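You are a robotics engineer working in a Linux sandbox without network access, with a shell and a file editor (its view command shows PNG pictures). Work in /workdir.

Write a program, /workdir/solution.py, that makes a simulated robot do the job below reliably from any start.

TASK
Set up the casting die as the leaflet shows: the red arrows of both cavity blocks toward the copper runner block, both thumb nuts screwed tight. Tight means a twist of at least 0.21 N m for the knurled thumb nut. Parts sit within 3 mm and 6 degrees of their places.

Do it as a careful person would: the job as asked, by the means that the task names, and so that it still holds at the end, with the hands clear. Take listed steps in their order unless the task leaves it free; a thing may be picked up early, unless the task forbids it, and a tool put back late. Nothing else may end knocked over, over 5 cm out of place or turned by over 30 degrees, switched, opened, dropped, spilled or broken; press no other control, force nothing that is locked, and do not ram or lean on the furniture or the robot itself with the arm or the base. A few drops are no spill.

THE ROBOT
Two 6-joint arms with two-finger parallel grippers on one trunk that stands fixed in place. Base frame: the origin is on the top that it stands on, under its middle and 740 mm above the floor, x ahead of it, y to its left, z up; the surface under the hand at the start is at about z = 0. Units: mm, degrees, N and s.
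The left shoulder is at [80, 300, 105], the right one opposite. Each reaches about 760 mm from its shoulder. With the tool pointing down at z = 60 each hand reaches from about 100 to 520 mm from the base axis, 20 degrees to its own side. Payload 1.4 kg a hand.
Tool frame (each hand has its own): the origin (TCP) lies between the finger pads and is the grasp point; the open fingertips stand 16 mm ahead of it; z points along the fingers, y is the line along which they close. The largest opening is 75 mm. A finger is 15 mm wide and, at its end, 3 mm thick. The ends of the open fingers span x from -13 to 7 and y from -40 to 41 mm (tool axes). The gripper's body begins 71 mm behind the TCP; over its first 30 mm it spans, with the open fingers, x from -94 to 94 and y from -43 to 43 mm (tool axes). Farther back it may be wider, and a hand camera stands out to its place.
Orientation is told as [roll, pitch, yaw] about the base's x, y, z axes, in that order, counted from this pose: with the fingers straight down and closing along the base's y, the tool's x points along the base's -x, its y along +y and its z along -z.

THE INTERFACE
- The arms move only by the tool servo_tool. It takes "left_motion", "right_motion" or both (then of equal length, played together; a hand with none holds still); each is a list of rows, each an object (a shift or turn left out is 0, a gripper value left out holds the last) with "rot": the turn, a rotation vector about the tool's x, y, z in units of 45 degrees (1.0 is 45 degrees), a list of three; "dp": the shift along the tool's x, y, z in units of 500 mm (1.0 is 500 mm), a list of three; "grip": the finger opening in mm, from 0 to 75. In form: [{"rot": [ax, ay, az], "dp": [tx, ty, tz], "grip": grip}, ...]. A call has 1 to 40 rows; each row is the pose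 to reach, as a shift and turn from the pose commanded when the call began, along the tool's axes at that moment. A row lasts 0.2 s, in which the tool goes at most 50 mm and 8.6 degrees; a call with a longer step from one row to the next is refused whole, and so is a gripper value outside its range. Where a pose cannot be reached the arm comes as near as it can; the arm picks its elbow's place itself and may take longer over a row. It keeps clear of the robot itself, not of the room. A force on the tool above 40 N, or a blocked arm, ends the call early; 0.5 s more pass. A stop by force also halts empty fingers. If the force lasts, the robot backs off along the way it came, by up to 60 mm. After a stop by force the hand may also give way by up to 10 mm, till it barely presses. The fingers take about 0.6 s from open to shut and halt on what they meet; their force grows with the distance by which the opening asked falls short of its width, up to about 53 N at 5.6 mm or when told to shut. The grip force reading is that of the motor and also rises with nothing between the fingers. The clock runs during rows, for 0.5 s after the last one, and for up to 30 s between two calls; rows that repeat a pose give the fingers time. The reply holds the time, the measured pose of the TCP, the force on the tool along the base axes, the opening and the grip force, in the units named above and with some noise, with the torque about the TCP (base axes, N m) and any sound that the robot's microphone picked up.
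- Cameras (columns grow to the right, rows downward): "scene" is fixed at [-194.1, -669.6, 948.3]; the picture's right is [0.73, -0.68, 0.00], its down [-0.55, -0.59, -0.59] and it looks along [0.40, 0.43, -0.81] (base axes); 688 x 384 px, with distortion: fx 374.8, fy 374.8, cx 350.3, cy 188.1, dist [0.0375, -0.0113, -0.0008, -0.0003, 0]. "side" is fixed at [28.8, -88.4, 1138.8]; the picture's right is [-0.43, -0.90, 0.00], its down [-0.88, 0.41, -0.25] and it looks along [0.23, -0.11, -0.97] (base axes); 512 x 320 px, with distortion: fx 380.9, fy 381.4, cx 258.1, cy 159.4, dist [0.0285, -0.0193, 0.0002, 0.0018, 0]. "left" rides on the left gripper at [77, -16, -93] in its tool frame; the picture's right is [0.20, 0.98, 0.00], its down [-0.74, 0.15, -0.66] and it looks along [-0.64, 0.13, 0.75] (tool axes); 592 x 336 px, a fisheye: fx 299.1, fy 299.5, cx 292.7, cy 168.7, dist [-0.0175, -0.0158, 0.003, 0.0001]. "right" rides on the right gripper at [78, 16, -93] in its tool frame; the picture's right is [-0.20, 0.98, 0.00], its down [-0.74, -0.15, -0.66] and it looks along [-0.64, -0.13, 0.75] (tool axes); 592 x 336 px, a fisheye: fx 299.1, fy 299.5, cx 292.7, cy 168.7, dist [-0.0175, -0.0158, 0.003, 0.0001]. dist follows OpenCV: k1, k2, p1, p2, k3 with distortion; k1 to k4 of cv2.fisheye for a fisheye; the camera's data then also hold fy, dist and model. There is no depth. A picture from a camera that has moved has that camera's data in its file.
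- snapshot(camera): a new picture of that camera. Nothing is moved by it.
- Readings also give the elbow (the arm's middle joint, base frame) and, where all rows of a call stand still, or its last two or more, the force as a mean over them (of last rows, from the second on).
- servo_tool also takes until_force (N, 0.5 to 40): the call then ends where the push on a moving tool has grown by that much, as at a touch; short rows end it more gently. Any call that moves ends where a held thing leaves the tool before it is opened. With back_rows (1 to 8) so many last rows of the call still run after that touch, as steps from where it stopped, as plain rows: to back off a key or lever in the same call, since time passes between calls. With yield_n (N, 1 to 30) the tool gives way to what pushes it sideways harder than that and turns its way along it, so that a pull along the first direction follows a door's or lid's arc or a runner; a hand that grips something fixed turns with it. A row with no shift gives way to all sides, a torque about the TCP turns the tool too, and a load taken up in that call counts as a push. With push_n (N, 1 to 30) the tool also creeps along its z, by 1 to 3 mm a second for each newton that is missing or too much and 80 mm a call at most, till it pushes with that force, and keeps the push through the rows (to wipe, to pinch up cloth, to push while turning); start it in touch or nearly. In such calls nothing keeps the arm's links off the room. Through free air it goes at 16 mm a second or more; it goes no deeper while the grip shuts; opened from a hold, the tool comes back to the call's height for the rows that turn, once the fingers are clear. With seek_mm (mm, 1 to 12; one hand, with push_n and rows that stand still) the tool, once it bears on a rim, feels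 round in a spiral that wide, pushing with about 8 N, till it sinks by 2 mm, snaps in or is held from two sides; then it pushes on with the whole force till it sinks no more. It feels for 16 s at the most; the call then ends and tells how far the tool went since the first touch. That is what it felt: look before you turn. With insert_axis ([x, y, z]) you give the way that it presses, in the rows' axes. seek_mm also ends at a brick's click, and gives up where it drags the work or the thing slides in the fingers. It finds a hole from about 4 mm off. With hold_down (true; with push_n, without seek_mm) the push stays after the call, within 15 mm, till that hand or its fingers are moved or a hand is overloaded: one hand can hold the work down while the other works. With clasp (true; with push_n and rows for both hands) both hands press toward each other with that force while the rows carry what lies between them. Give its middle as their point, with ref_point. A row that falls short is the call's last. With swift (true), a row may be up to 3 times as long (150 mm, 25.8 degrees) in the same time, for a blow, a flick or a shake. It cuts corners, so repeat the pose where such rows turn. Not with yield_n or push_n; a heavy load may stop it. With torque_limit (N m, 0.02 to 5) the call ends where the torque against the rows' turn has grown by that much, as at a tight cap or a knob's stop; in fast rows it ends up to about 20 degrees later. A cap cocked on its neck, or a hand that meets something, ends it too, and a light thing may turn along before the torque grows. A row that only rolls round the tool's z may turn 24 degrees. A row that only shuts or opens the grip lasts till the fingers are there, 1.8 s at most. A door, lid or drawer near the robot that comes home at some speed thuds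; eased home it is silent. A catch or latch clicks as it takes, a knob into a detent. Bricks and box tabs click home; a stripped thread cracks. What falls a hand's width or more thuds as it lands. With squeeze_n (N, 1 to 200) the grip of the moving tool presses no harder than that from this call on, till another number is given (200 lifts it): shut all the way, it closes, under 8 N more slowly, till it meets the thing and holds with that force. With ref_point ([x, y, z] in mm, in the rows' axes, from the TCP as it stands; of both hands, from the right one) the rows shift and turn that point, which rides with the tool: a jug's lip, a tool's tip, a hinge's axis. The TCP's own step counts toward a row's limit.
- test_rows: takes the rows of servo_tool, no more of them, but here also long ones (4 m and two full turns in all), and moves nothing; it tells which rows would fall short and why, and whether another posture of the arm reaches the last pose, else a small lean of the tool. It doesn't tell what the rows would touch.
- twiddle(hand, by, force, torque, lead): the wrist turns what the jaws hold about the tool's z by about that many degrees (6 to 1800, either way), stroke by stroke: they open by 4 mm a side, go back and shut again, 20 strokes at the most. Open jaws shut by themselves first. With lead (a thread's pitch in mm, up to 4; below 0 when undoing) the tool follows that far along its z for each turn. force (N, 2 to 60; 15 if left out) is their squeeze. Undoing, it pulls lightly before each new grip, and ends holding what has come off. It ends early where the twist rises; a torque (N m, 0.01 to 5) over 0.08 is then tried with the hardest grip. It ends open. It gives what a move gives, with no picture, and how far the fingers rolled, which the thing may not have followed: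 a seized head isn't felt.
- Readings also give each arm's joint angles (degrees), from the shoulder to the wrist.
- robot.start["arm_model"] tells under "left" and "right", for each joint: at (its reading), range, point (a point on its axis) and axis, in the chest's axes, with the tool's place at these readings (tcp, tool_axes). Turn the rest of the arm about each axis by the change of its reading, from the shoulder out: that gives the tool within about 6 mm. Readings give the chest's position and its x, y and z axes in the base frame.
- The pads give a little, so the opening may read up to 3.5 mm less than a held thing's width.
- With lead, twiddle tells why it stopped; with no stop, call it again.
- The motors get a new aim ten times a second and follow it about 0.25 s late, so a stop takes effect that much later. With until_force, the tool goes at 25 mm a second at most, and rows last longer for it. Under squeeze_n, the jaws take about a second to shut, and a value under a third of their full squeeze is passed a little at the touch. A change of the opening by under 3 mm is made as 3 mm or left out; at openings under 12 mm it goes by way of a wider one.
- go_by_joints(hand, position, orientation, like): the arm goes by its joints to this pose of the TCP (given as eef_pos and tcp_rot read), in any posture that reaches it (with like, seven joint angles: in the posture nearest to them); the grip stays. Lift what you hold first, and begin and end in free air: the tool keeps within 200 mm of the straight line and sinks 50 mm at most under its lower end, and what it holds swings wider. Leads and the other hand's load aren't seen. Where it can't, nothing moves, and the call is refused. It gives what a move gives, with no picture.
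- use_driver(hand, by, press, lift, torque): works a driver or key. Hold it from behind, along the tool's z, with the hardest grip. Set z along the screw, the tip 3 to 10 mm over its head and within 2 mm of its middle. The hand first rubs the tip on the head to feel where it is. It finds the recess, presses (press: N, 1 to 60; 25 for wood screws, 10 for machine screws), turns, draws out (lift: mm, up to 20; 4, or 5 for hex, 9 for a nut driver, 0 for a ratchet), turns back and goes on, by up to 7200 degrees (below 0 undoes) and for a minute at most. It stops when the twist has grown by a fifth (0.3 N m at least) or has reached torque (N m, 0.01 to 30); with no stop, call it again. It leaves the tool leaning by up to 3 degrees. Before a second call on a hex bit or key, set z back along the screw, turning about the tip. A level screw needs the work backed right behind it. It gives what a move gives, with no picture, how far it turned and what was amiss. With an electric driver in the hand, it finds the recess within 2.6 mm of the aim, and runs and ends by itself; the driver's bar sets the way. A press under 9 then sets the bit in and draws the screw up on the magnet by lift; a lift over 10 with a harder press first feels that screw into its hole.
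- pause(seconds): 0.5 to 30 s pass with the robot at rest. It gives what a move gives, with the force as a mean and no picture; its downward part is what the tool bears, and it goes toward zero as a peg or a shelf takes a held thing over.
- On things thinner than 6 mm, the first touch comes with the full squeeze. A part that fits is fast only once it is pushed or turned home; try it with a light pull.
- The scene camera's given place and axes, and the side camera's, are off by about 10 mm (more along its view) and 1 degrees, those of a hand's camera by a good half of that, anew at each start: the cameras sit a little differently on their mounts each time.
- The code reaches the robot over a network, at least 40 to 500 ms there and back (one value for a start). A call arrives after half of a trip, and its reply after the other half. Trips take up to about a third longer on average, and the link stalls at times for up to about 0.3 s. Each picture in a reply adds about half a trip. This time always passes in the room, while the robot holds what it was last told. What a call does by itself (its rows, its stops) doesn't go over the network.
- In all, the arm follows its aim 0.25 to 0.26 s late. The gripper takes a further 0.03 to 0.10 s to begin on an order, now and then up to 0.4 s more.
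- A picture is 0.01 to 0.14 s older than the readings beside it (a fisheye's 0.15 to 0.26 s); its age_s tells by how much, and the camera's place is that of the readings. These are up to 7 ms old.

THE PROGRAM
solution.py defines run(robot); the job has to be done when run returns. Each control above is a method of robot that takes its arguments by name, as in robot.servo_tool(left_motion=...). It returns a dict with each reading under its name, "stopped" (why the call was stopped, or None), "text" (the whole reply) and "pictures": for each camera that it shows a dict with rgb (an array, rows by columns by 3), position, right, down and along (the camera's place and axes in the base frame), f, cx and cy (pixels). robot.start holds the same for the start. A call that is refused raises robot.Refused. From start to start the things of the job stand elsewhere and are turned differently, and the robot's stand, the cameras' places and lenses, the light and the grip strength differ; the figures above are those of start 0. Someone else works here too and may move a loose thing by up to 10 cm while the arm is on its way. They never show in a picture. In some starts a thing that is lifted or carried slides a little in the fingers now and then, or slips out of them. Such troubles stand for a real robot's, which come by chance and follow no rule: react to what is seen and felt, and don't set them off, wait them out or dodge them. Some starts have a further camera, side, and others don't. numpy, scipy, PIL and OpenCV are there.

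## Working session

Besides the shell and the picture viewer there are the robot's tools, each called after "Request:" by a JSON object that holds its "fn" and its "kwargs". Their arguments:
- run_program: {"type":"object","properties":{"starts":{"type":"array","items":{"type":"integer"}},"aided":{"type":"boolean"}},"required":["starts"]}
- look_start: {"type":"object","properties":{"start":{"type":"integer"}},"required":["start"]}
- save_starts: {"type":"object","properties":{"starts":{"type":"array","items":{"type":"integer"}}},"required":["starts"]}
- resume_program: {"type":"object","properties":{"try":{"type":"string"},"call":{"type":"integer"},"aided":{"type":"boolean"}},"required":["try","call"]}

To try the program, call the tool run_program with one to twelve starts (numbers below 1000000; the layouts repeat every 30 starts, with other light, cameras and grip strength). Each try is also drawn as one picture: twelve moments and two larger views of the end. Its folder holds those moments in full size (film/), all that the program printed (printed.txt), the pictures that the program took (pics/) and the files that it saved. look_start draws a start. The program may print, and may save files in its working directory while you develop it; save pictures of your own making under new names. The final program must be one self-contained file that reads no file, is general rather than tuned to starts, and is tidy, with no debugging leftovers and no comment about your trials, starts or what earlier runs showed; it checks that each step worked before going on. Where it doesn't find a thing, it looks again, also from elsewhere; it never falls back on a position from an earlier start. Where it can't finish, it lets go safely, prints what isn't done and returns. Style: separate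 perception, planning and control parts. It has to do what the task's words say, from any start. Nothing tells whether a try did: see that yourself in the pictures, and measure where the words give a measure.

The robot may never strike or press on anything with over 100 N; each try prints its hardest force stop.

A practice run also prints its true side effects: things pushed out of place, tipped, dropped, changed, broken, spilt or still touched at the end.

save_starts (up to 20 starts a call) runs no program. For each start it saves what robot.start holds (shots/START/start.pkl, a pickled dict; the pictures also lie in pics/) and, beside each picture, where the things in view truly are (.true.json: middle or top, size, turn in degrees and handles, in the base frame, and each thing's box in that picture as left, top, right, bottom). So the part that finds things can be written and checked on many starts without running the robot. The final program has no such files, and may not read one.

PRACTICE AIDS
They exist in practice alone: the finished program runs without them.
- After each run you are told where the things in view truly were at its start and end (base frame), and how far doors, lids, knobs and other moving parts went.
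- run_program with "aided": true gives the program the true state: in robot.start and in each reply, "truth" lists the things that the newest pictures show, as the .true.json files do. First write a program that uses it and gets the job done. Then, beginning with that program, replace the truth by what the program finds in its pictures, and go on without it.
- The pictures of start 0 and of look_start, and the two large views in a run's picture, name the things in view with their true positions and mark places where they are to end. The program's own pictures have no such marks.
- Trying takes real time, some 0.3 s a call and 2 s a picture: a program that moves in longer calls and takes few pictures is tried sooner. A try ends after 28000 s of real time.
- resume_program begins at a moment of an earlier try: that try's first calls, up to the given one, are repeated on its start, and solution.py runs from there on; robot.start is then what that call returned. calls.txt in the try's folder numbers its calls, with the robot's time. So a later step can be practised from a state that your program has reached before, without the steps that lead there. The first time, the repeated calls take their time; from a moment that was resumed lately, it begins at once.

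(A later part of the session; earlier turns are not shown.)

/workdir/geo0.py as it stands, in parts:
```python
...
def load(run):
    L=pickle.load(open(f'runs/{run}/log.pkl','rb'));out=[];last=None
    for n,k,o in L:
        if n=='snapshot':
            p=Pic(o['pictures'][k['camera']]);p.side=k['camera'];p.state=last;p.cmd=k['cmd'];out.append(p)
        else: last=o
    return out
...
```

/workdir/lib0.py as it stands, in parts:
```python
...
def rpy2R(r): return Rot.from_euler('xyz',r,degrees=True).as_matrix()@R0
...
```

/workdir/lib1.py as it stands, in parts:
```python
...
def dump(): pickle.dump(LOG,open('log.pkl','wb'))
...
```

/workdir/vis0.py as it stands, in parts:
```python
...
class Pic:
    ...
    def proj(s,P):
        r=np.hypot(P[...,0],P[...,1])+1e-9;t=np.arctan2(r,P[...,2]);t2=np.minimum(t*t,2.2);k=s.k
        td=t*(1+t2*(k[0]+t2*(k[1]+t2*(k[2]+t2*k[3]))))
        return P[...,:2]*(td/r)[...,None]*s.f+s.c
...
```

View /workdir/v/f.png

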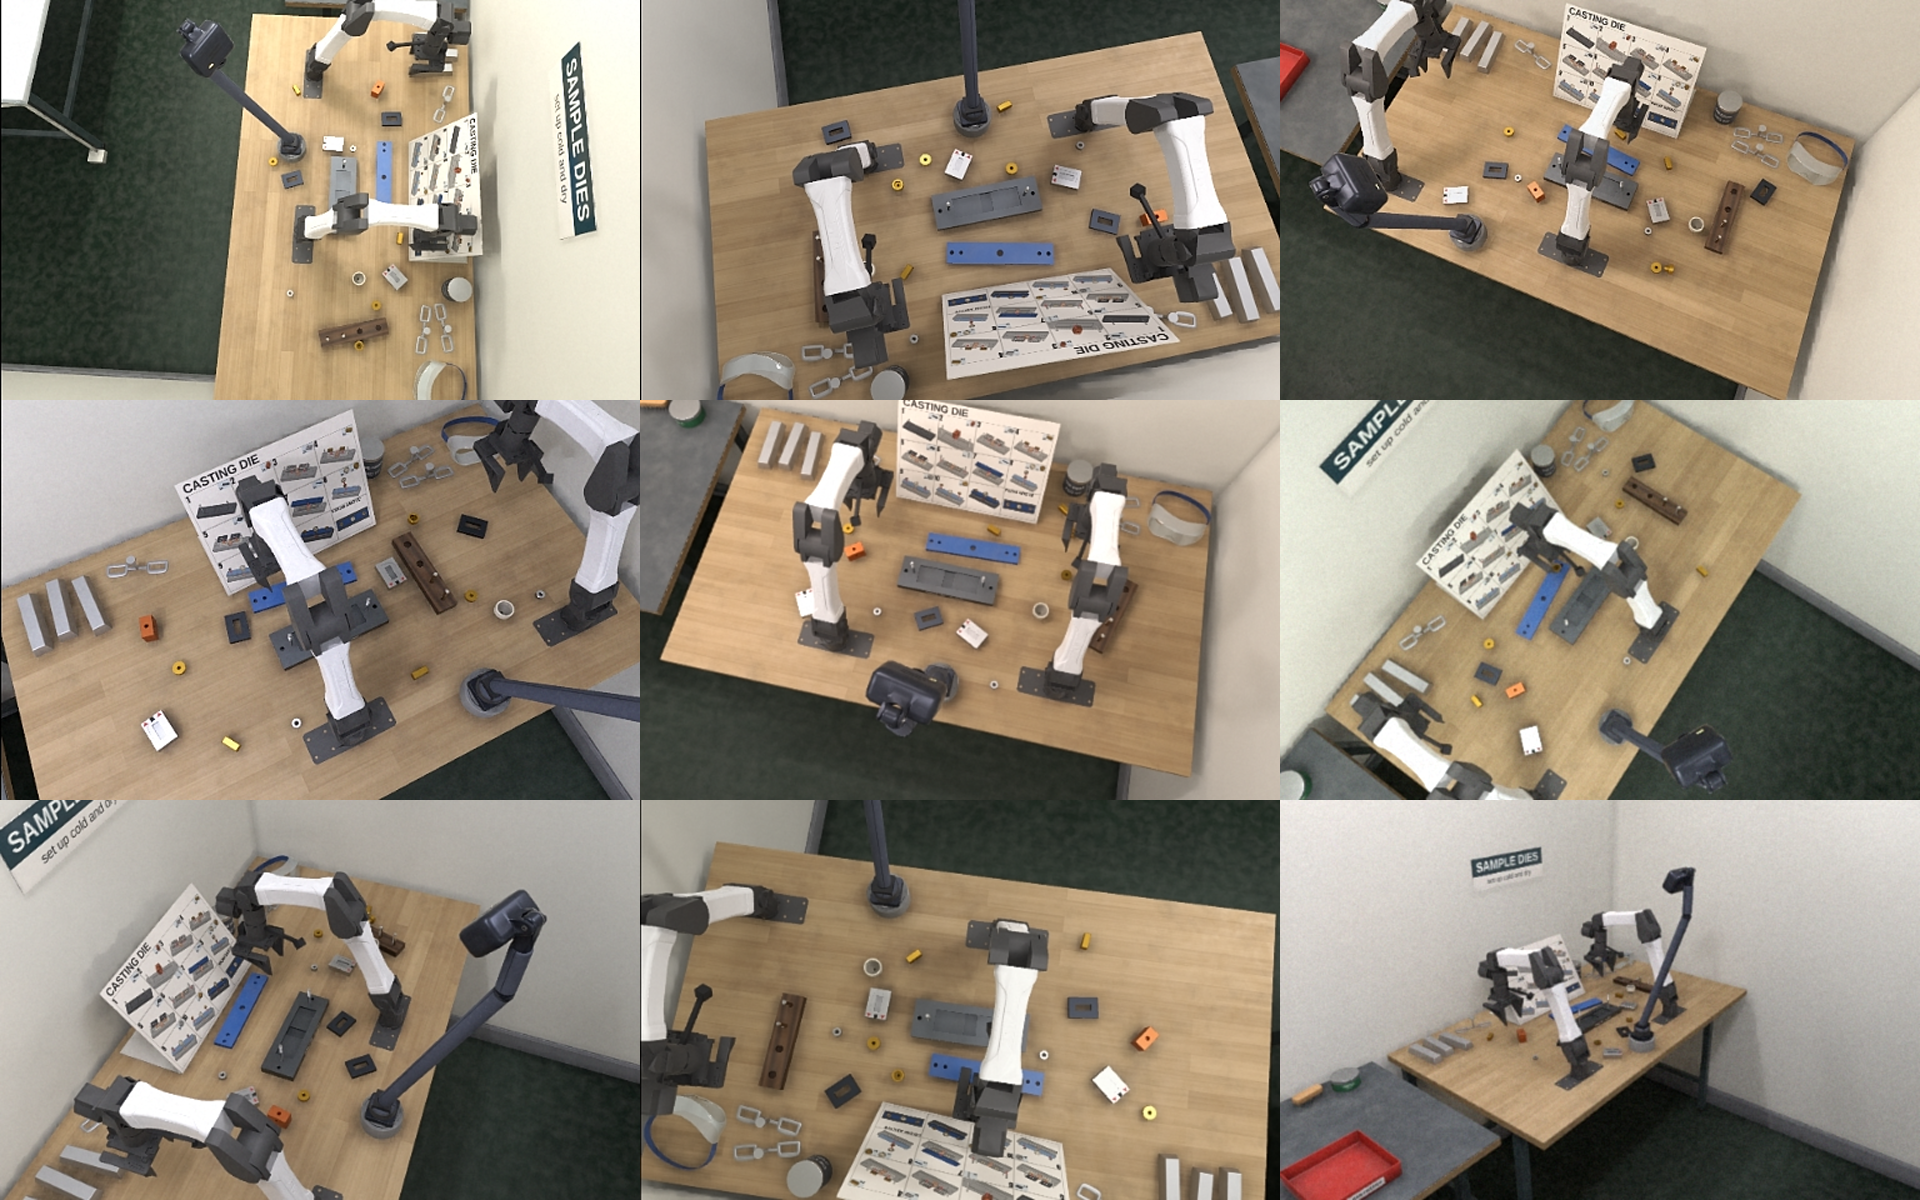

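```bash
cd /workdir; cat solution.py; tail -30 runs/008*/printed.txt | cut -c1-220; python3 - <<'E'
import pickle
st=pickle.load(open('shots/1/start.pkl','rb'))
print({k:v for k,v in st.items() if k not in('pictures','arm_model','text')});print(st['arm_model']['left']);print({k:v for k,v in st['pictures']['left'].items() if k!='rgb'})
E
```

```text
import sys,os
sys.path.insert(0,'/workdir')
from lib1 import *
def run(robot):
    L=Arm(robot,'left')
    L.jump([360,290,130],rpy2R([0,0,0]))
    L.verbose=False
    D={}
    rng=np.random.default_rng(1)
    q0=L.ok([370,280,110],rpy2R([0,0,0]))[1]
    L.goq(q0)
    def rec(k,ref):
        D.setdefault(k,[]).append(np.r_[L.qm-ref,L.mp-L.K.fk(ref)[0]])
    for i in range(6):
        L.call('pause',seconds=.5);rec('still',q0)
    s=np.array([1,1,-1,1,1,1.])
    for name,prof in (('A3',[-1.5,-3,-3,-3,-2,-1,0]),('A6',[-1.5,-3,-3,-3,-2.5,-2,-1.5,-1,-.5,0]),('A1',[-1.5,-3,-3,-3,0]),('Aease',[-1.5,-3,-3,-3,-2,-1.2,-.6,-.2,0])):
        for i in range(8):
            q=q0+rng.normal(size=6)*.2
            L.qs([q+s*a for a in prof]+[q]);rec(name,q)
    for name,amp,rep in (('D1',np.linspace(2.2,.5,24),1),('D2',np.linspace(1.8,.4,18),2),('D1s',np.linspace(1.6,.5,12),1)):
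        for i in range(8):
            q=q0+rng.normal(size=6)*.4
            L.qs([q+np.array([.55,1.25,1.05,.7,.9,.85])*s*a*(-1)**k for k,a in enumerate(amp) for _ in range(rep)]+[q]);rec(name,q)
    pickle.dump(D,open('D.pkl','wb'))
{'stopped': None, 'time_s': 0.0, 'left_eef_pos': [397.0, 294.0, 114.5], 'left_tcp_rot': [-0.7, 0.8, 0.3], 'left_contact_force': [-0.1, 0.6, -0.3], 'left_ft_torque': [-0.01, 0.02, -0.01], 'left_finger_gap': 74.9, 'left_finger_force': 0.1, 'left_joint angles': [0.6, 25.2, 0.0, 76.2, 79.3, 89.2, 0.8], 'left_elbow': [193.0, 299.1, 344.0], 'right_eef_pos': [397.6, -295.3, 122.2], 'right_tcp_rot': [0.7, 1.2, 0.8], 'right_contact_force': [0.2, 0.7, -0.4], 'right_ft_torque': [0.03, -0.03, 0.01], 'right_finger_gap': 74.9, 'right_finger_force': 0.0, 'right_joint angles': [0.5, 25.9, 0.0, 73.6, 81.8, 89.3, -0.3], 'right_elbow': [195.0, -299.0, 342.7], 'chest position': [0.1, 0.1, 105.0], 'chest axes': [[1.0, 0.0, 0.0], [0.0, 1.0, 0.0], [0.0, 0.0, 1.0]]}
{'at': [0.55, 25.23, 0.0, 76.21, 79.35, 89.24, 0.81], 'range': [[-148.0, 173.0], [-88.0, 118.0], [0.0, 0.0], [2.0, 175.0], [-88.0, 88.0], [2.0, 178.0], [-118.0, 118.0]], 'point': [[60.0, 300.0, -40.9], [80.0, 299.8, 0.0], [80.0, 299.8, 0.0], [192.5, 298.7, 238.8], [444.6, 296.3, 249.0], [483.0, 295.9, 174.5], [443.0, 295.8, 139.7]], 'axis': [[0.0, 0.0, -1.0], [0.0097, 1.0, 0.0], [0.0, 0.0, 0.0], [0.0097, 1.0, 0.0], [0.0097, 1.0, 0.0], [0.9999, -0.0097, -0.0139], [0.014, 0.0131, 0.9998]], 'slides': [False, False, False, False, False, False, False], 'tcp': [397.2, 293.9, 9.4], 'tool_axes': [[-0.9999, -0.0045, 0.0141], [-0.0047, 0.9999, -0.013], [-0.014, -0.0131, -0.9998]]}
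{'position': array([321. , 277.8, 209.8]), 'right': array([-0.2076,  0.9782, -0.0097]), 'down': array([0.7475, 0.165 , 0.6433]), 'along': array([ 0.6309,  0.1263, -0.7655]), 'f': 299.1, 'cx': 292.7, 'cy': 168.7, 'fy': 299.5, 'dist': array([-0.0175, -0.0158,  0.003 ,  0.0001]), 'model': 'fisheye', 'age_s': 0.228}tail: option used in invalid context -- 3
```

```bash
mkdir -p /workdir/src /workdir/dev; cd /workdir; cat > src/00_head.py <<'E'
"""Sets up the casting die as the leaflet shows, with two soft-jointed arms and their hand cameras.

The file has these parts:
  geometry    poses and twists
  models      the shapes of the parts and of the hand, the arm's kinematics
  perception  finding things in pictures; one filter that holds their places and the arms' errors
  planning    grasps, free paths and places to put a part down
  control     moving the arms in spite of their friction, gripping, fitting and screwing
  job         the leaflet's steps, each one checked

Units are mm, degrees and N. Poses are 4 x 4 matrices; a twist is a shift and a rotation vector.
"""
import itertools
from dataclasses import dataclass

import cv2
import numpy as np
from scipy.spatial import ConvexHull
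from scipy.spatial.transform import Rotation
E
cat > src/10_geometry.py <<'E'
# ======================================================================================
# Geometry
# ======================================================================================

RAD = np.pi / 180
TOOL_DOWN = np.diag([-1.0, 1.0, -1.0, 1.0])


def shift(x=0.0, y=0.0, z=0.0):
    pose = np.eye(4)
    pose[:3, 3] = x, y, z
    return pose


def turn(x=0.0, y=0.0, z=0.0):
    pose = np.eye(4)
    pose[:3, :3] = cv2.Rodrigues(np.array([x, y, z], float) * RAD)[0]
    return pose


def flat(x, y, yaw, z=0.0):
    return shift(x, y, z) @ turn(z=yaw)


def from_twist(twist):
    pose = turn(*twist[3:])
    pose[:3, 3] = twist[:3]
    return pose


def to_twist(pose):
    return np.concatenate([pose[:3, 3], Rotation.from_matrix(pose[:3, :3]).as_rotvec(degrees=True)])


def from_axes(position, axes):
    pose = shift(*position)
    pose[:3, :3] = Rotation.from_matrix(np.array(axes, float).T).as_matrix()
    return pose


def inverse(pose):
    result = np.eye(4)
    result[:3, :3] = pose[:3, :3].T
    result[:3, 3] = -pose[:3, :3].T @ pose[:3, 3]
    return result


def apply(pose, points):
    return np.asarray(points, float) @ pose[:3, :3].T + pose[:3, 3]


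def skew(v):
    return np.array([[0, -v[2], v[1]], [v[2], 0, -v[0]], [-v[1], v[0], 0]])


def adjoint(pose):
    """The matrix that tells a twist given in the frame `pose` in that frame's parent."""
    result = np.zeros((6, 6))
    result[:3, :3] = result[3:, 3:] = pose[:3, :3]
    result[:3, 3:] = skew(pose[:3, 3]) @ pose[:3, :3] * RAD
    return result


def yaw_of(pose):
    return np.arctan2(pose[1, 0], pose[0, 0]) / RAD


def tilt_of(pose):
    return np.arccos(np.clip(pose[2, 2], -1, 1)) / RAD


def wrap(angle, period=360.0):
    return (angle + period / 2) % period - period / 2


def length(vector):
    return float(np.linalg.norm(vector))


def heading(angle):
    return np.array([np.cos(angle * RAD), np.sin(angle * RAD)])


def tool_attitude(yaw, pitch):
    """The tool pointing down, then tipped about its closing line; below 0 it points ahead."""
    return turn(z=yaw) @ turn(y=pitch) @ TOOL_DOWN
E
cat > src/20_chain.py <<'E'
# ======================================================================================
# Models: the arm
# ======================================================================================

MOVING_JOINTS = [0, 1, 3, 4, 5, 6]


class Chain:
    """An arm's nominal kinematics."""

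    def __init__(self, start, side):
        model = start["arm_model"][side]
        chest = np.array([0.0, 0.0, start["chest position"][2]])
        self.rest = np.array(model["at"])[MOVING_JOINTS]
        self.limits = np.array(model["range"])[MOVING_JOINTS]
        self.points = np.array(model["point"])[MOVING_JOINTS] + chest
        axes = np.array(model["axis"])[MOVING_JOINTS]
        self.axes = axes / np.linalg.norm(axes, axis=1, keepdims=True)
        self.tool = from_axes(model["tcp"] + chest, model["tool_axes"])
        self.foot = np.append(self.points[0, :2], 0.0)
        self.screws = np.hstack([np.cross(self.points, self.axes), self.axes])
        self.generators = np.zeros((6, 4, 4))
        for generator, screw in zip(self.generators, self.screws):
            generator[:3, :3], generator[:3, 3] = skew(screw[3:]), screw[:3]
        self.squares = self.generators @ self.generators

    def links(self, joints):
        """How far each link is displaced from where it is at the rest angles."""
        angles = ((joints - self.rest) * RAD)[:, None, None]
        steps = np.eye(4) + np.sin(angles) * self.generators + (1 - np.cos(angles)) * self.squares
        return np.array(list(itertools.accumulate(steps, np.matmul)))

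    def pose(self, joints):
        return self.links(joints)[-1] @ self.tool

    def forward(self, joints):
        """The tool's pose, and the twist that a degree of each joint gives it (base frame)."""
        links = self.links(joints)
        axes = np.einsum("jab,jb->ja", links[:, :3, :3], self.axes)
        x, y, z = (np.einsum("jab,jb->ja", links[:, :3, :3], self.points) + links[:, :3, 3]).T
        u, v, w = axes.T
        moments = np.array([y * w - z * v, z * u - x * w, x * v - y * u])
        return links[-1] @ self.tool, np.vstack([moments * RAD, axes.T])

    def bearing(self, point):
        return np.arctan2(point[1] - self.foot[1], point[0] - self.foot[0]) / RAD

    def radius(self, point):
        return length(point[:2] - self.foot[:2])

    def guess(self, target):
        bearing = self.bearing(target[:3, 3])
        roll = wrap(yaw_of(target @ turn(z=90)) - 90 - bearing)
        return np.array([-bearing, (self.radius(target[:3, 3]) - 250) / 4, 65, 70, 90, roll])

    def solve(self, target, seed=None, forward=None, margin=4.0):
        """The joint angles that bring the tool to `target`, or None."""
        joints = self.guess(target) if seed is None else np.array(seed, float)
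        weights = np.array([1, 1, 1, 3, 3, 3.0])
        for _ in range(25):
            pose, twists = (forward or self.forward)(joints)
            error = to_twist(inverse(pose) @ target) * weights
            if np.abs(error).max() < 0.01:
                inside = (joints > self.limits[:, 0] + margin) & (joints < self.limits[:, 1] - margin)
                return joints if inside.all() else None
            jacobian = adjoint(inverse(pose)) @ twists * weights[:, None]
            step = np.linalg.solve(jacobian.T @ jacobian + 0.002 * np.eye(6), jacobian.T @ error)
            joints = joints + step * min(1.0, 30 / np.abs(step).max())
        return None

    def polar(self, bearing, radius, height, roll=0.0, pitch=0.0):
        """A tool pose told from the arm's foot."""
        return shift(*(self.foot[:2] + radius * heading(bearing)), height) @ tool_attitude(bearing + roll, pitch)
E
cat > build.py <<'E'
import glob,sys
def build(out,extra=(),skip=()):
    parts=[open(f).read().strip('\n') for f in sorted(glob.glob('/workdir/src/*.py')) if not any(s in f for s in skip)]
    parts+=[open(f).read() for f in extra]
    open(out,'w').write('\n\n\n'.join(parts)+'\n')
if __name__=='__main__':
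    build('/workdir/sol.py')
    if len(sys.argv)>1: build('/workdir/solution.py',[a for a in sys.argv[1:] if a!='final'])
E
python3 build.py; cat > t10.py <<'E'
from sol import *
import pickle,time
np.set_printoptions(precision=1,suppress=True,linewidth=200)
st=pickle.load(open('shots/1/start.pkl','rb'));C=Chain(st,'left')
t=time.time();n=0
for roll in (0,90):
  for pitch in (30,20,10,0,-10,-20,-30):
    s=''
    for z in (15,60,110,150,190,230):
        ok=[r for r in range(40,700,10) if C.solve(C.polar(0,r,z,roll,pitch)) is not None];n+=66
        s+=f' z{z}:{ok[0]}-{ok[-1]}({len(ok)-(ok[-1]-ok[0])//10-1})' if ok else f' z{z}:none'
    print(roll,pitch,s)
print((time.time()-t)/n)
print(C.solve(C.polar(30,300,100,40,0)),C.guess(C.polar(30,300,100,40,0)))
for r in (80,120,200,300,400,450): print(r,C.solve(C.polar(0,r,20)))
E
python3 t10.py
```

```text
0 30  z15:40-270(0) z60:40-210(0) z110:none z150:none z190:none z230:none
0 20  z15:40-340(0) z60:40-290(0) z110:none z150:none z190:none z230:none
0 10  z15:40-400(0) z60:40-360(0) z110:90-280(0) z150:none z190:none z230:none
0 0  z15:40-460(0) z60:40-430(0) z110:70-380(0) z150:150-300(0) z190:none z230:none
0 -10  z15:40-510(0) z60:40-490(0) z110:60-450(0) z150:110-410(0) z190:190-330(0) z230:none
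0 -20  z15:40-550(0) z60:40-530(0) z110:60-510(0) z150:90-480(0) z190:130-440(0) z230:200-370(0)
0 -30  z15:70-590(0) z60:40-580(0) z110:60-560(0) z150:70-530(0) z190:100-510(0) z230:130-470(0)
90 30  z15:110-480(0) z60:110-460(0) z110:130-400(0) z150:none z190:none z230:none
90 20  z15:110-490(0) z60:110-470(0) z110:120-410(0) z150:220-320(0) z190:none z230:none
90 10  z15:110-500(0) z60:110-470(0) z110:110-420(0) z150:200-340(0) z190:none z230:none
90 0  z15:110-500(0) z60:110-470(0) z110:110-420(0) z150:190-340(0) z190:none z230:none
90 -10  z15:40-500(-1) z60:60-470(-1) z110:120-420(0) z150:200-340(0) z190:none z230:none
90 -20  z15:50-500(0) z60:80-470(0) z110:140-410(0) z150:240-300(0) z190:none z230:none
90 -30  z15:120-490(0) z60:120-460(0) z110:170-390(0) z150:none z190:none z230:none
0.001496661492068358
[-34.8  13.9  94.6  71.5  90.   35.2] [-30.   12.5  65.   70.   90.   40. ]
80 [ -0.  -31.6 151.4  60.3  90.   -0. ]
120 [ -0.  -20.1 145.4  54.7  90.   -0. ]
200 [ -0.   -0.8 130.1  50.7  90.   -0. ]
300 [ -0.   19.8 105.6  54.6  90.   -0. ]
400 [-0.  41.6 71.8 66.6 90.  -0. ]
450 [-0.  57.3 43.7 79.1 90.  -0. ]
```

```bash
cd /workdir; cat > src/22_shapes.py <<'E'
# ======================================================================================
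# Models: the parts and the hand
# ======================================================================================


class Shape:
    """Edges to match in pictures, and convex solids that hide edges and stand in the way."""

    def __init__(self):
        self.points, self.tangents = np.zeros((0, 3)), np.zeros((0, 3))
        self.flanks = np.zeros((0, 5))
        self.solids = []
        self.corners = np.zeros((0, 3))

    def line(self, start, end, spacing=2.5):
        start, end = np.array(start, float), np.array(end, float)
        count = max(2, round(length(end - start) / spacing))
        points = start + np.outer((np.arange(count) + 0.5) / count, end - start)
        self.points = np.vstack([self.points, points])
        self.tangents = np.vstack([self.tangents, np.tile((end - start) / length(end - start), (count, 1))])

    def loop(self, corners, spacing=2.5):
        for start, end in zip(corners, corners[1:] + corners[:1]):
            self.line(start, end, spacing)

    def rectangle(self, x0, x1, half_width, z, spacing=2.5):
        self.loop([(x0, -half_width, z), (x1, -half_width, z), (x1, half_width, z), (x0, half_width, z)], spacing)

    def circle(self, radius, z, x=0.0, y=0.0):
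        angles = np.linspace(0, 2 * np.pi, max(12, round(radius * 2.5)), endpoint=False)
        cos, sin, zero = np.cos(angles), np.sin(angles), np.zeros(len(angles))
        self.points = np.vstack([self.points, np.column_stack([x + radius * cos, y + radius * sin, zero + z])])
        self.tangents = np.vstack([self.tangents, np.column_stack([-sin, cos, zero])])

    def solid(self, corners):
        self.solids.append(np.unique(ConvexHull(corners).equations.round(5), axis=0))
        self.corners = np.vstack([self.corners, corners])

    def box(self, x0, x1, y0, y1, z0, z1):
        self.solid(list(itertools.product((x0, x1), (y0, y1), (z0, z1))))

    def block(self, half_length, half_width, height, spacing=2.5):
        """The twelve edges of a block."""
        self.rectangle(-half_length, half_length, half_width, height, spacing)
        self.rectangle(-half_length, half_length, half_width, 0, spacing * 1.5)
        for x, y in itertools.product((-half_length, half_length), (-half_width, half_width)):
            self.line((x, y, 0), (x, y, height), spacing)

    def frame(self, half_length, half_width, slot_length, slot_width, z0, z1):
        """The four solid walls round a slot."""
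        for side in (1, -1):
            self.box(side * slot_length, side * half_length, -half_width, half_width, z0, z1)
            self.box(-half_length, half_length, side * slot_width, side * half_width, z0, z1)

    def drum(self, radius, z0, z1, x=0.0, y=0.0, top_radius=None):
        """A solid of revolution, whose outline in a picture depends on where it is seen from."""
        top_radius = top_radius or radius
        count = max(2, round((z1 - z0) / 3))
        for share in (np.arange(count) + 0.5) / count:
            flank = (x, y, z0 + (z1 - z0) * share, radius + (top_radius - radius) * share,
                     (top_radius - radius) / (z1 - z0))
            self.flanks = np.vstack([self.flanks, flank])
        self.solid([(*(r * heading(angle) + (x, y)), z)
                    for angle in range(0, 360, 24) for r, z in ((radius, z0), (top_radius, z1))])

    def edges(self, eye):
        """Points and directions of the edges and outlines that are in sight from `eye`."""
        x, y, z, radius, slope = self.flanks.T
        toward = np.arctan2(eye[1] - y, eye[0] - x)
        aside = np.arccos(np.clip((radius + slope * (eye[2] - z)) / np.hypot(eye[0] - x, eye[1] - y), -1, 1))
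        points, tangents = [self.points], [self.tangents]
        for angle in (toward + aside, toward - aside):
            cos, sin = np.cos(angle), np.sin(angle)
            points.append(np.column_stack([x + radius * cos, y + radius * sin, z]))
            tangents.append(np.column_stack([slope * cos, slope * sin, np.ones(len(z))]))
        points, tangents = np.vstack(points), np.vstack(tangents)
        seen = ~self.hides(points, eye)
        return points[seen], tangents[seen]

    def hides(self, points, eye, grown=-0.15):
        hidden = np.zeros(len(points), bool)
        for planes in self.solids:
            outside = points @ planes[:, :3].T + planes[:, 3] - grown
            rate = (eye - points) @ planes[:, :3].T
            crossing = -outside / np.where(np.abs(rate) < 1e-9, 1e-9, rate)
            enters = np.where(rate < 0, crossing, 0).max(axis=1).clip(0)
            leaves = np.where(rate >= 0, crossing, 1).min(axis=1).clip(None, 1)
            hidden |= enters < leaves
        return hidden

    def distance(self, points):
        """A lower bound of each point's distance from the solids; below 0 inside."""
        return np.min([(points @ planes[:, :3].T + planes[:, 3]).max(axis=1) for planes in self.solids], axis=0)


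STUD_X, STUD_TOP, PILLAR_X = 97.0, 90.0, 120.0
STAND_HOLES = (-85.0, -35.0, 15.0, 65.0)


def bolster_shape():
    shape = Shape()
    shape.block(135, 45, 22, spacing=5)
    shape.rectangle(-84.85, 84.85, 25.4, 22, spacing=4)
    shape.rectangle(-14.45, 14.45, 25.4, 10, spacing=5)
    shape.frame(135, 45, 84.85, 25.4, 0, 22)
    shape.box(-135, 135, -45, 45, 0, 10)
    for side in (1, -1):
        shape.rectangle(side * 14.45, side * 84.85, 25.4, 16, spacing=5)
        shape.box(side * 14.45, side * 84.85, -45, 45, 0, 16)
        shape.circle(5.3, 22, x=side * PILLAR_X)
        shape.drum(3.9, 22, STUD_TOP - 1, x=side * STUD_X)
    return shape


def stand_shape():
    shape = Shape()
    shape.block(110, 26, 22, spacing=5)
    shape.box(-110, 110, -26, 26, 0, 22)
    return shape


def plate_shape():
    shape = Shape()
    shape.block(132, 26, 12, spacing=5)
    shape.box(-132, 132, -26, 26, 0, 12)
    shape.circle(8.2, 12)
    for side in (1, -1):
        shape.circle(5.3, 12, x=side * PILLAR_X)
        shape.circle(4.8, 12, x=side * STUD_X)
    return shape


def copper_shape():
    shape = Shape()
    shape.block(14, 25, 38)
    shape.circle(4.6, 38)
    shape.box(-14, 14, -25, 25, 0, 38)
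    return shape


ARROW_SPOTS = np.array([[28.0, 16.5, 20.0], [28.0, -16.5, 20.0]])


def cavity_shape():
    shape = Shape()
    shape.block(34.9, 24.7, 20)
    shape.rectangle(-19, 19, 8, 17.8)
    shape.frame(34.9, 24.7, 19, 8, 0, 17.8)
    shape.frame(34.9, 24.7, 33, 22.5, 0, 20)
    shape.box(-34.9, 34.9, -24.7, 24.7, 0, 12)
    return shape


def core_shape():
    shape = Shape()
    shape.rectangle(-18.7, 18.7, 7.7, 0)
    shape.rectangle(-18.7, 18.7, 7.7, 17.5)
    shape.rectangle(-17.2, 17.2, 6.2, 19)
    for x, y in itertools.product((-18.7, 18.7), (-7.7, 7.7)):
        shape.line((x, y, 0), (x, y, 17.5))
    shape.solid([(sx * x, sy * y, z) for sx in (1, -1) for sy in (1, -1)
                 for x, y, z in ((18.7, 7.7, 0), (18.7, 7.7, 17.5), (17.2, 6.2, 19))])
    return shape


def cover_shape():
    shape = Shape()
    shape.block(34.55, 24.9, 12)
    shape.rectangle(-19.2, 19.2, 8.2, 12)
    shape.rectangle(-19.2, 19.2, 8.2, 0)
    shape.frame(34.55, 24.9, 19.2, 8.2, 0, 12)
    return shape


def turned_shape(steps, bore):
    """A round part from its steps (radius, foot, top, radius at the top) and the radius of its mouth."""
    shape = Shape()
    for radius, z0, z1, top_radius in steps:
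        shape.drum(radius, z0, z1, top_radius=top_radius)
    for radius, z in {(r, z) for r0, z0, z1, r1 in steps for r, z in ((r0, z0), (r1, z1))}:
        shape.circle(radius, z)
    if bore:
        shape.circle(bore, steps[-1][2])
    return shape


FINGERTIP = 15.7
FINGER_BACK = np.array([[6.67, 2.88, 15.36], [6.81, 7.55, -11.87], [6.91, 25.95, -56.09]])
FINGER_PAD = np.array([[6.58, 0.05, 15.75], [-4.35, -0.04, 15.6], [-17.18, 0.02, 1.8], [-72.06, 3.55, -59.98]])


def finger_shape(gap, eye):
    """The two fingers in the tool's frame, with the edges of their outlines as seen from `eye`."""
    shape = Shape()
    for side in (1, -1):
        back, pad = ((points + (0, gap / 2, 0)) * (1, side, 1) for points in (FINGER_BACK, FINGER_PAD))
        outline = [*back[::-1], *(pad if side * eye[1] < gap / 2 - 4 else pad[:1])]
        for start, end in zip(outline, outline[1:]):
            shape.line(start + (end - start) * 0.05, end - (end - start) * 0.05, spacing=4)
        for corners in ([(6.7, 3, FINGERTIP), (-4.4, 3, FINGERTIP), (6.8, 7.6, -12), (-30, 7.6, -12)],
                        [(6.8, 7.6, -12), (-30, 7.6, -12), (7, 27, -55), (7, 27, -70), (-80, 27, -70)]):
            corners = np.vstack([corners, np.array(corners) * (1, 0, 1)])
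            shape.solid((corners + (0, gap / 2, 0)) * (1, side, 1))
    shape.box(-94, 20, -70, 70, -101, -68)
    return shape
E
cat > t11.py <<'E'
from sol import *
import pickle,time
import vis0
from lib0 import rpy2R
np.set_printoptions(precision=1,suppress=True,linewidth=200)
st=pickle.load(open('shots/1/start.pkl','rb'))
g=np.array([(x,y,10) for x in range(-90,620,10) for y in range(-880,880,10)],float)
cnt=np.zeros(len(g));best=np.full(len(g),999.)
V=[(-105,200,150,0,0),(-65,200,150,0,0),(-25,200,150,0,0),(15,200,150,0,0),(55,200,150,0,0),(100,200,150,0,0),
   (75,330,190,0,-15),(40,330,190,0,-15),(5,300,190,0,-15),(-35,330,190,0,-15),
   (-35,230,145,-110,0),(35,230,145,110,0),(0,120,120,0,0)]
for side,sg in(('left',1),('right',-1)):
    C=Chain(st,side);p=vis0.Pic(st['pictures'][side]);X=inverse(vis0.pose(st[side+'_eef_pos'],rpy2R(st[side+'_tcp_rot'])))@p.T
    F=finger_shape(75,X[:3,3])
    for b,r,z,roll,pitch in V:
        T=C.polar(b*sg,r,z,roll*sg,pitch);q=C.solve(T)
        if q is None: print('no',b,r);continue
        Pc=apply(inverse(T@X),g);d=np.linalg.norm(Pc,axis=1)
        v=p.inside(p.proj(Pc),22)&~F.hides(apply(inverse(T),g),X[:3,3],5)&(d<480)
        cnt+=v;best=np.where(v,np.minimum(best,d),best)
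im=cv2.applyColorMap(np.clip(cnt.reshape(71,-1)*50,0,255).astype(np.uint8),cv2.COLORMAP_VIRIDIS)
im=cv2.resize(im,None,fx=6,fy=6,interpolation=cv2.INTER_NEAREST)
import json,glob
for s in range(30):
    for t in json.load(open(sorted(glob.glob(f'shots/{s}/pics/*true.json'))[0]))['things']:
        x,y,_=t['centre'];cv2.circle(im,(int((y+880)*.6)+3,int((x+90)*.6)+3),2,(0,0,255),-1)
cv2.imwrite('v/f.png',im[::-1,::-1])
E
python3 build.py;python3 t11.py
```

```text
no -105 200
no 100 200
no -35 230
no 35 230
```

View /workdir/v/f.png

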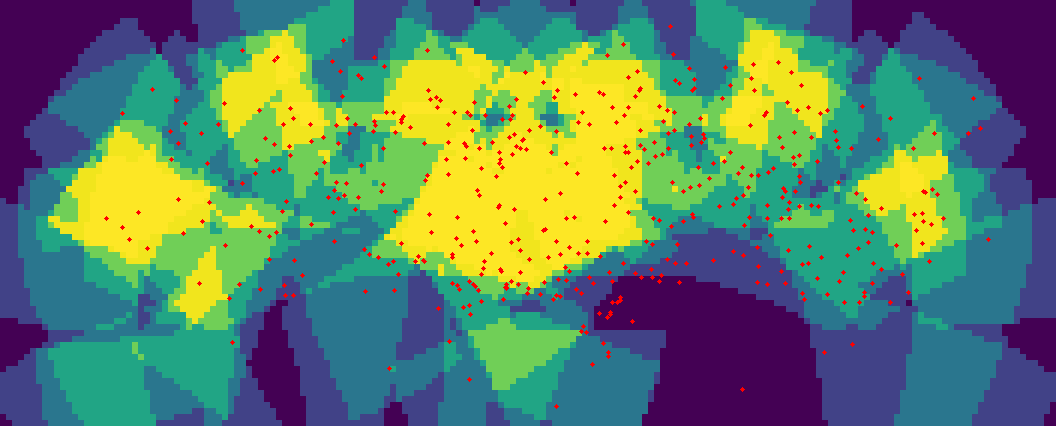

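```bash
cd /workdir; cat > t11.py <<'E'
from sol import *
import pickle,time
import vis0
from lib0 import rpy2R
np.set_printoptions(precision=1,suppress=True,linewidth=200)
st=pickle.load(open('shots/1/start.pkl','rb'))
for side,sg in(('left',1),('right',-1)):
  C=Chain(st,side);print(C.limits.T)
  for v in [(-105,200,150,0,0),(100,200,150,0,0),(-35,230,145,-110,0),(35,230,145,110,0)]:
    T=C.polar(v[0]*sg,v[1],v[2],v[3]*sg,v[4]);print(side,v,C.guess(T),C.solve(T,margin=-100))
E
python3 t11.py
```

```text
[[-148.  -88.    2.  -88.    2. -118.]
 [ 173.  118.  175.   88.  178.  118.]]
left (-105, 200, 150, 0, 0) [105.  -12.5  65.   70.   90.    0. ] [105.   -5.9 104.5  81.4  90.   -0. ]
left (100, 200, 150, 0, 0) [-100.   -12.5   65.    70.    90.     0. ] [-100.    -5.9  104.5   81.4   90.    -0. ]
left (-35, 230, 145, -110, 0) [  35.   -5.   65.   70.   90. -110.] [ 45.9 -11.5 110.3  81.1  90.  -99.1]
left (35, 230, 145, 110, 0) [-35.  -5.  65.  70.  90. 110.] [-45.9 -11.4 110.3  81.1  90.   99.1]
[[-148.  -88.    2.  -88.    2. -118.]
 [ 173.  118.  175.   88.  178.  118.]]
right (-105, 200, 150, 0, 0) [-105.   -12.5   65.    70.    90.     0. ] [-75.  -82.8  96.1 166.7  90.  180. ]
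right (100, 200, 150, 0, 0) [100.  -12.5  65.   70.   90.    0. ] [  80.   -82.8   96.1  166.7   90.  -180. ]
right (-35, 230, 145, -110, 0) [-35.  -5.  65.  70.  90. 110.] None
right (35, 230, 145, 110, 0) [  35.   -5.   65.   70.   90. -110.] None
```

```bash
cd /workdir; python3 - <<'E'
import re
s=open('src/20_chain.py').read()
s=s.replace("return np.array([-bearing, (self.radius(target[:3, 3]) - 250) / 4, 65, 70, 90, roll])","reach = self.radius(target[:3, 3]) - 250\n        return np.array([bearing * self.axes[0, 2], 10 + reach / 5, 105 - reach / 4, 65, 90, roll * self.axes[5, 2]])")
open('src/20_chain.py','w').write(s)
E
python3 build.py; cat > t11.py <<'E'
from sol import *
import pickle,time
import vis0
from lib0 import rpy2R
np.set_printoptions(precision=1,suppress=True,linewidth=200)
st=pickle.load(open('shots/1/start.pkl','rb'))
print(Chain(st,'right').axes)
g=np.array([(x,y,10) for x in range(-90,620,10) for y in range(-880,880,10)],float)
r=np.minimum(np.hypot(g[:,0]-60,g[:,1]-300),np.hypot(g[:,0]-60,g[:,1]+300))
need=(r>70)&(r<610)&(np.hypot(g[:,0],g[:,1])>60)&(g[:,0]<590)&(g[:,0]>-80)
wt=need*np.where((g[:,0]<60)&(abs(g[:,1])>450),.2,1)*np.where(r<180,3,1)*np.where(abs(g[:,1])<300,.6,1)
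arms=[]
for side,sg in(('left',1),('right',-1)):
    C=Chain(st,side);p=vis0.Pic(st['pictures'][side]);X=inverse(vis0.pose(st[side+'_eef_pos'],rpy2R(st[side+'_tcp_rot'])))@p.T
    arms.append((C,sg,p,X,finger_shape(75,X[:3,3])))
cand={}
for b in range(-105,106,15):
  for rr,z,roll,pitch in [(130,125,0,0),(200,150,0,0),(200,145,60,0),(200,145,-60,0),(200,145,110,0),(200,145,-110,0),(290,145,110,0),(290,145,-110,0),(290,150,0,0),(330,190,0,-15),(250,190,0,-15)]:
    c=np.zeros(len(g));ok=True
    for C,sg,p,X,F in arms:
        T=C.polar(b*sg,rr,z,roll*sg,pitch)
        if C.solve(T) is None or T[0,3]>370 or np.hypot(*T[:2,3])<170: ok=False;break
        Pc=apply(inverse(T@X),g);d=np.linalg.norm(Pc,axis=1)
        v=p.inside(p.proj(Pc),22)&(d<470);v[v]=~F.hides(apply(inverse(T),g[v]),X[:3,3],4)
        c+=v*np.clip((560-d)/200,0,1)
    if ok: cand[(b,rr,z,roll,pitch)]=c
score=lambda c:(wt*np.exp(-1.6*c)).sum()/wt.sum()
sel=[]
for k in range(11):
    tot=sum((cand[s] for s in sel),np.zeros(len(g)));sel.append(min(cand,key=lambda s:score(tot+cand[s])))
for it in range(3):
  for k in range(len(sel)):
    tot=sum(cand[s] for j,s in enumerate(sel) if j!=k);sel[k]=min(cand,key=lambda s:score(tot+cand[s]))
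cnt=sum(cand[s] for s in sel);print(sorted(sel),score(cnt))
im=cv2.applyColorMap(np.clip(cnt.reshape(71,-1)*70,0,255).astype(np.uint8),cv2.COLORMAP_VIRIDIS)
im=cv2.resize(im,None,fx=6,fy=6,interpolation=cv2.INTER_NEAREST)
import json,glob
for s in range(30):
    for t in json.load(open(sorted(glob.glob(f'shots/{s}/pics/*true.json'))[0]))['things']:
        x,y,_=t['centre'];cv2.circle(im,(int((y+880)*.6)+3,int((x+90)*.6)+3),2,(0,0,255),-1)
cv2.imwrite('v/f.png',im[::-1,::-1])
E
python3 t11.py
```

```text
[[ 0.  0.  1.]
 [-0.  1.  0.]
 [-0.  1.  0.]
 [-0.  1.  0.]
 [-1. -0.  0.]
 [-0.  0. -1.]]
[(-30, 200, 145, -60, 0), (-30, 330, 190, 0, -15), (0, 200, 145, -110, 0), (0, 200, 145, -60, 0), (0, 200, 145, 110, 0), (15, 200, 145, 60, 0), (45, 330, 190, 0, -15), (60, 290, 145, -110, 0), (60, 330, 190, 0, -15), (75, 200, 145, 60, 0), (90, 290, 145, -110, 0)] 0.03518243661543073
```

View /workdir/v/f.png

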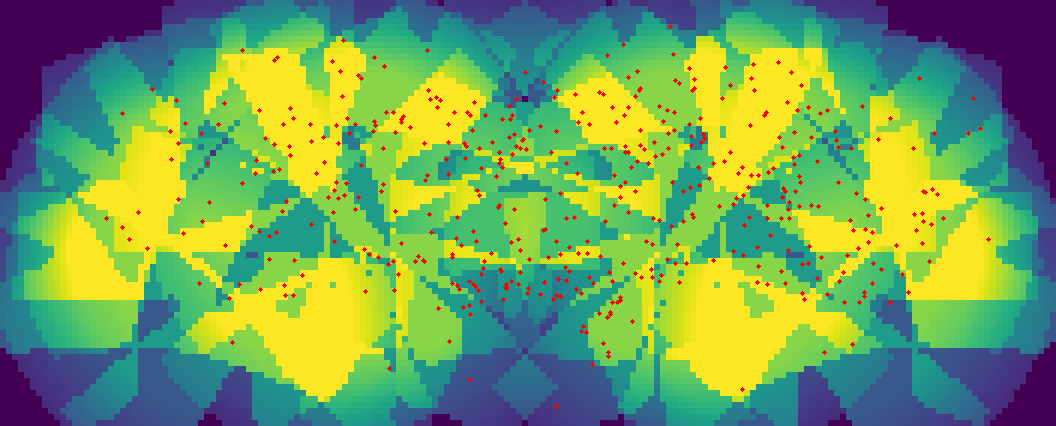

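```bash
cd /workdir; df -h . | tail -1; ls runs/006_start1/pics | head -5; cat > src/60_arm.py <<'E'
# ======================================================================================
# Control: one arm
# ======================================================================================

OPEN = 75.0
FRICTION_LAG = np.array([0.35, 0.95, 1.0, 0.6, 0.65, 0.6])


class Arm:
    """Plays joint paths through servo_tool and keeps track of what was commanded."""

    def __init__(self, robot, side):
        self.robot, self.side = robot, side
        self.outward = 1 if side == "left" else -1
        self.chain = Chain(robot.start, side)
        self.read(robot.start)
        self.aim = self.joints.copy()

    def read(self, reply):
        """Takes in a reply. The joint angles and the tool's pose are rounded, so both are used."""
        joints = np.array(reply[f"{self.side}_joint angles"])[MOVING_JOINTS]
        self.reading = shift(*reply[f"{self.side}_eef_pos"])
        self.reading[:3, :3] = Rotation.from_euler("xyz", reply[f"{self.side}_tcp_rot"], degrees=True).as_matrix()
        self.reading = self.reading @ TOOL_DOWN
        pose, twists = self.chain.forward(joints)
        weights = np.array([0.5, 0.5, 0.5, 1, 1, 1])
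        design = np.vstack([adjoint(inverse(pose)) @ twists * weights[:, None], np.eye(6)])
        misfit = np.concatenate([to_twist(inverse(pose) @ self.reading) * weights, np.zeros(6)])
        self.joints = joints + np.linalg.lstsq(design, misfit, rcond=None)[0]
        self.gap = reply[f"{self.side}_finger_gap"]
        self.force = np.array(reply[f"{self.side}_contact_force"])
        self.reply = reply

    def jump(self, joints):
        """Goes by go_by_joints, after which the commanded pose is known again."""
        target = self.chain.pose(joints)
        angles = Rotation.from_matrix((target @ TOOL_DOWN)[:3, :3]).as_euler("xyz", degrees=True)
        self.read(self.robot.go_by_joints(hand=self.side, position=target[:3, 3].tolist(), orientation=angles.tolist(),
                                          like=np.insert(joints, 2, 0.0).tolist()))
        self.aim = np.array(joints)

    def rows(self, path, grip=None):
        start = inverse(self.chain.pose(self.aim))
        twists = [to_twist(start @ self.chain.pose(joints)) for joints in path]
        extra = {} if grip is None else {"grip": float(np.clip(grip, 0, OPEN))}
        return [{"dp": (twist[:3] / 500).tolist(), "rot": (twist[3:] / 45).tolist(), **extra} for twist in twists]

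    def play(self, path, grip=None, **options):
        for first in range(0, len(path), 40):
            piece = path[first:first + 40]
            self.read(self.robot.servo_tool(**{f"{self.side}_motion": self.rows(piece, grip)}, **options))
            self.aim = np.array(piece[-1])

    def steps(self, start, end, stride=40.0):
        """The straight way between two postures, in steps that fit into a row."""
        for count in itertools.count(1):
            path = np.linspace(start, end, count + 1)
            poses = [self.chain.pose(joints) for joints in path]
            twists = np.array([to_twist(inverse(a) @ b) for a, b in zip(poses, poses[1:])])
            if np.linalg.norm(twists[:, :3], axis=1).max() < stride and np.linalg.norm(twists[:, 3:], axis=1).max() < 8:
                return list(path[1:])
E
cat > dev/rec.py <<'E'
import pickle as _pk, time as _tm, traceback as _tb
np.set_printoptions(precision=2,suppress=True,linewidth=200)
class _Rec:
    def __init__(s,robot):
        s._r=robot;s.start=robot.start;s.Refused=robot.Refused;s.log=[]
    def __getattr__(s,name):
        f=getattr(s._r,name)
        def g(**kw):
            try: o=f(**kw)
            except s.Refused as e:
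                s.log.append((name,kw,str(e)));raise
            c=dict(o);c['pictures']={k:{a:(b if a!='rgb' else cv2.imencode('.png',b)[1]) for a,b in p.items()} for k,p in o.get('pictures',{}).items()}
            s.log.append((name,kw,c));return o
        return g
_run=run
def run(robot):
    r=_Rec(robot);t=_tm.process_time()
    try: _run(r)
    except Exception: _tb.print_exc()
    finally:
        _pk.dump((robot.start,r.log),open('log.pkl','wb'));print('cpu',round(_tm.process_time()-t),'calls',len(r.log))
E
cat > dev/survey.py <<'E'
VIEWS=[(0, 200, 145, 110, 0),(15, 200, 145, 60, 0),(75, 200, 145, 60, 0),(60, 330, 190, 0, -15),(90, 290, 145, -110, 0),(60, 290, 145, -110, 0),(35, 330, 190, 0, -15),(0, 200, 145, -60, 0),(0, 200, 145, -110, 0),(-70,200,145,-40,0),(-30, 200, 145, -60, 0), (-30, 330, 190, 0, -15),(-10,220,150,0,0)]
def run(robot):
    arms=[Arm(robot,s) for s in('left','right')]
    for a in arms: a.jump(a.chain.solve(a.chain.polar(0,270,150)))
    for a in arms:
        for b,r,z,roll,pitch in VIEWS:
            q=a.chain.solve(a.chain.polar(b*a.outward,r,z,roll*a.outward,pitch))
            a.play(a.steps(a.aim,q)+[q]);robot.snapshot(camera=a.side)
            if np.abs(a.joints-q).max()>1.6 or a.reply['stopped']: print(a.side,b,r,a.joints-q,a.reply['stopped'])
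        q=a.chain.solve(a.chain.polar(40*a.outward,200,150));a.play(a.steps(a.aim,q))
E
python3 build.py dev/survey.py dev/rec.py
```

```text
/dev/vda        252G  1.6G   80G   2% /
000_left.json
000_left.png
000_right.json
000_right.png
000_scene.json
```

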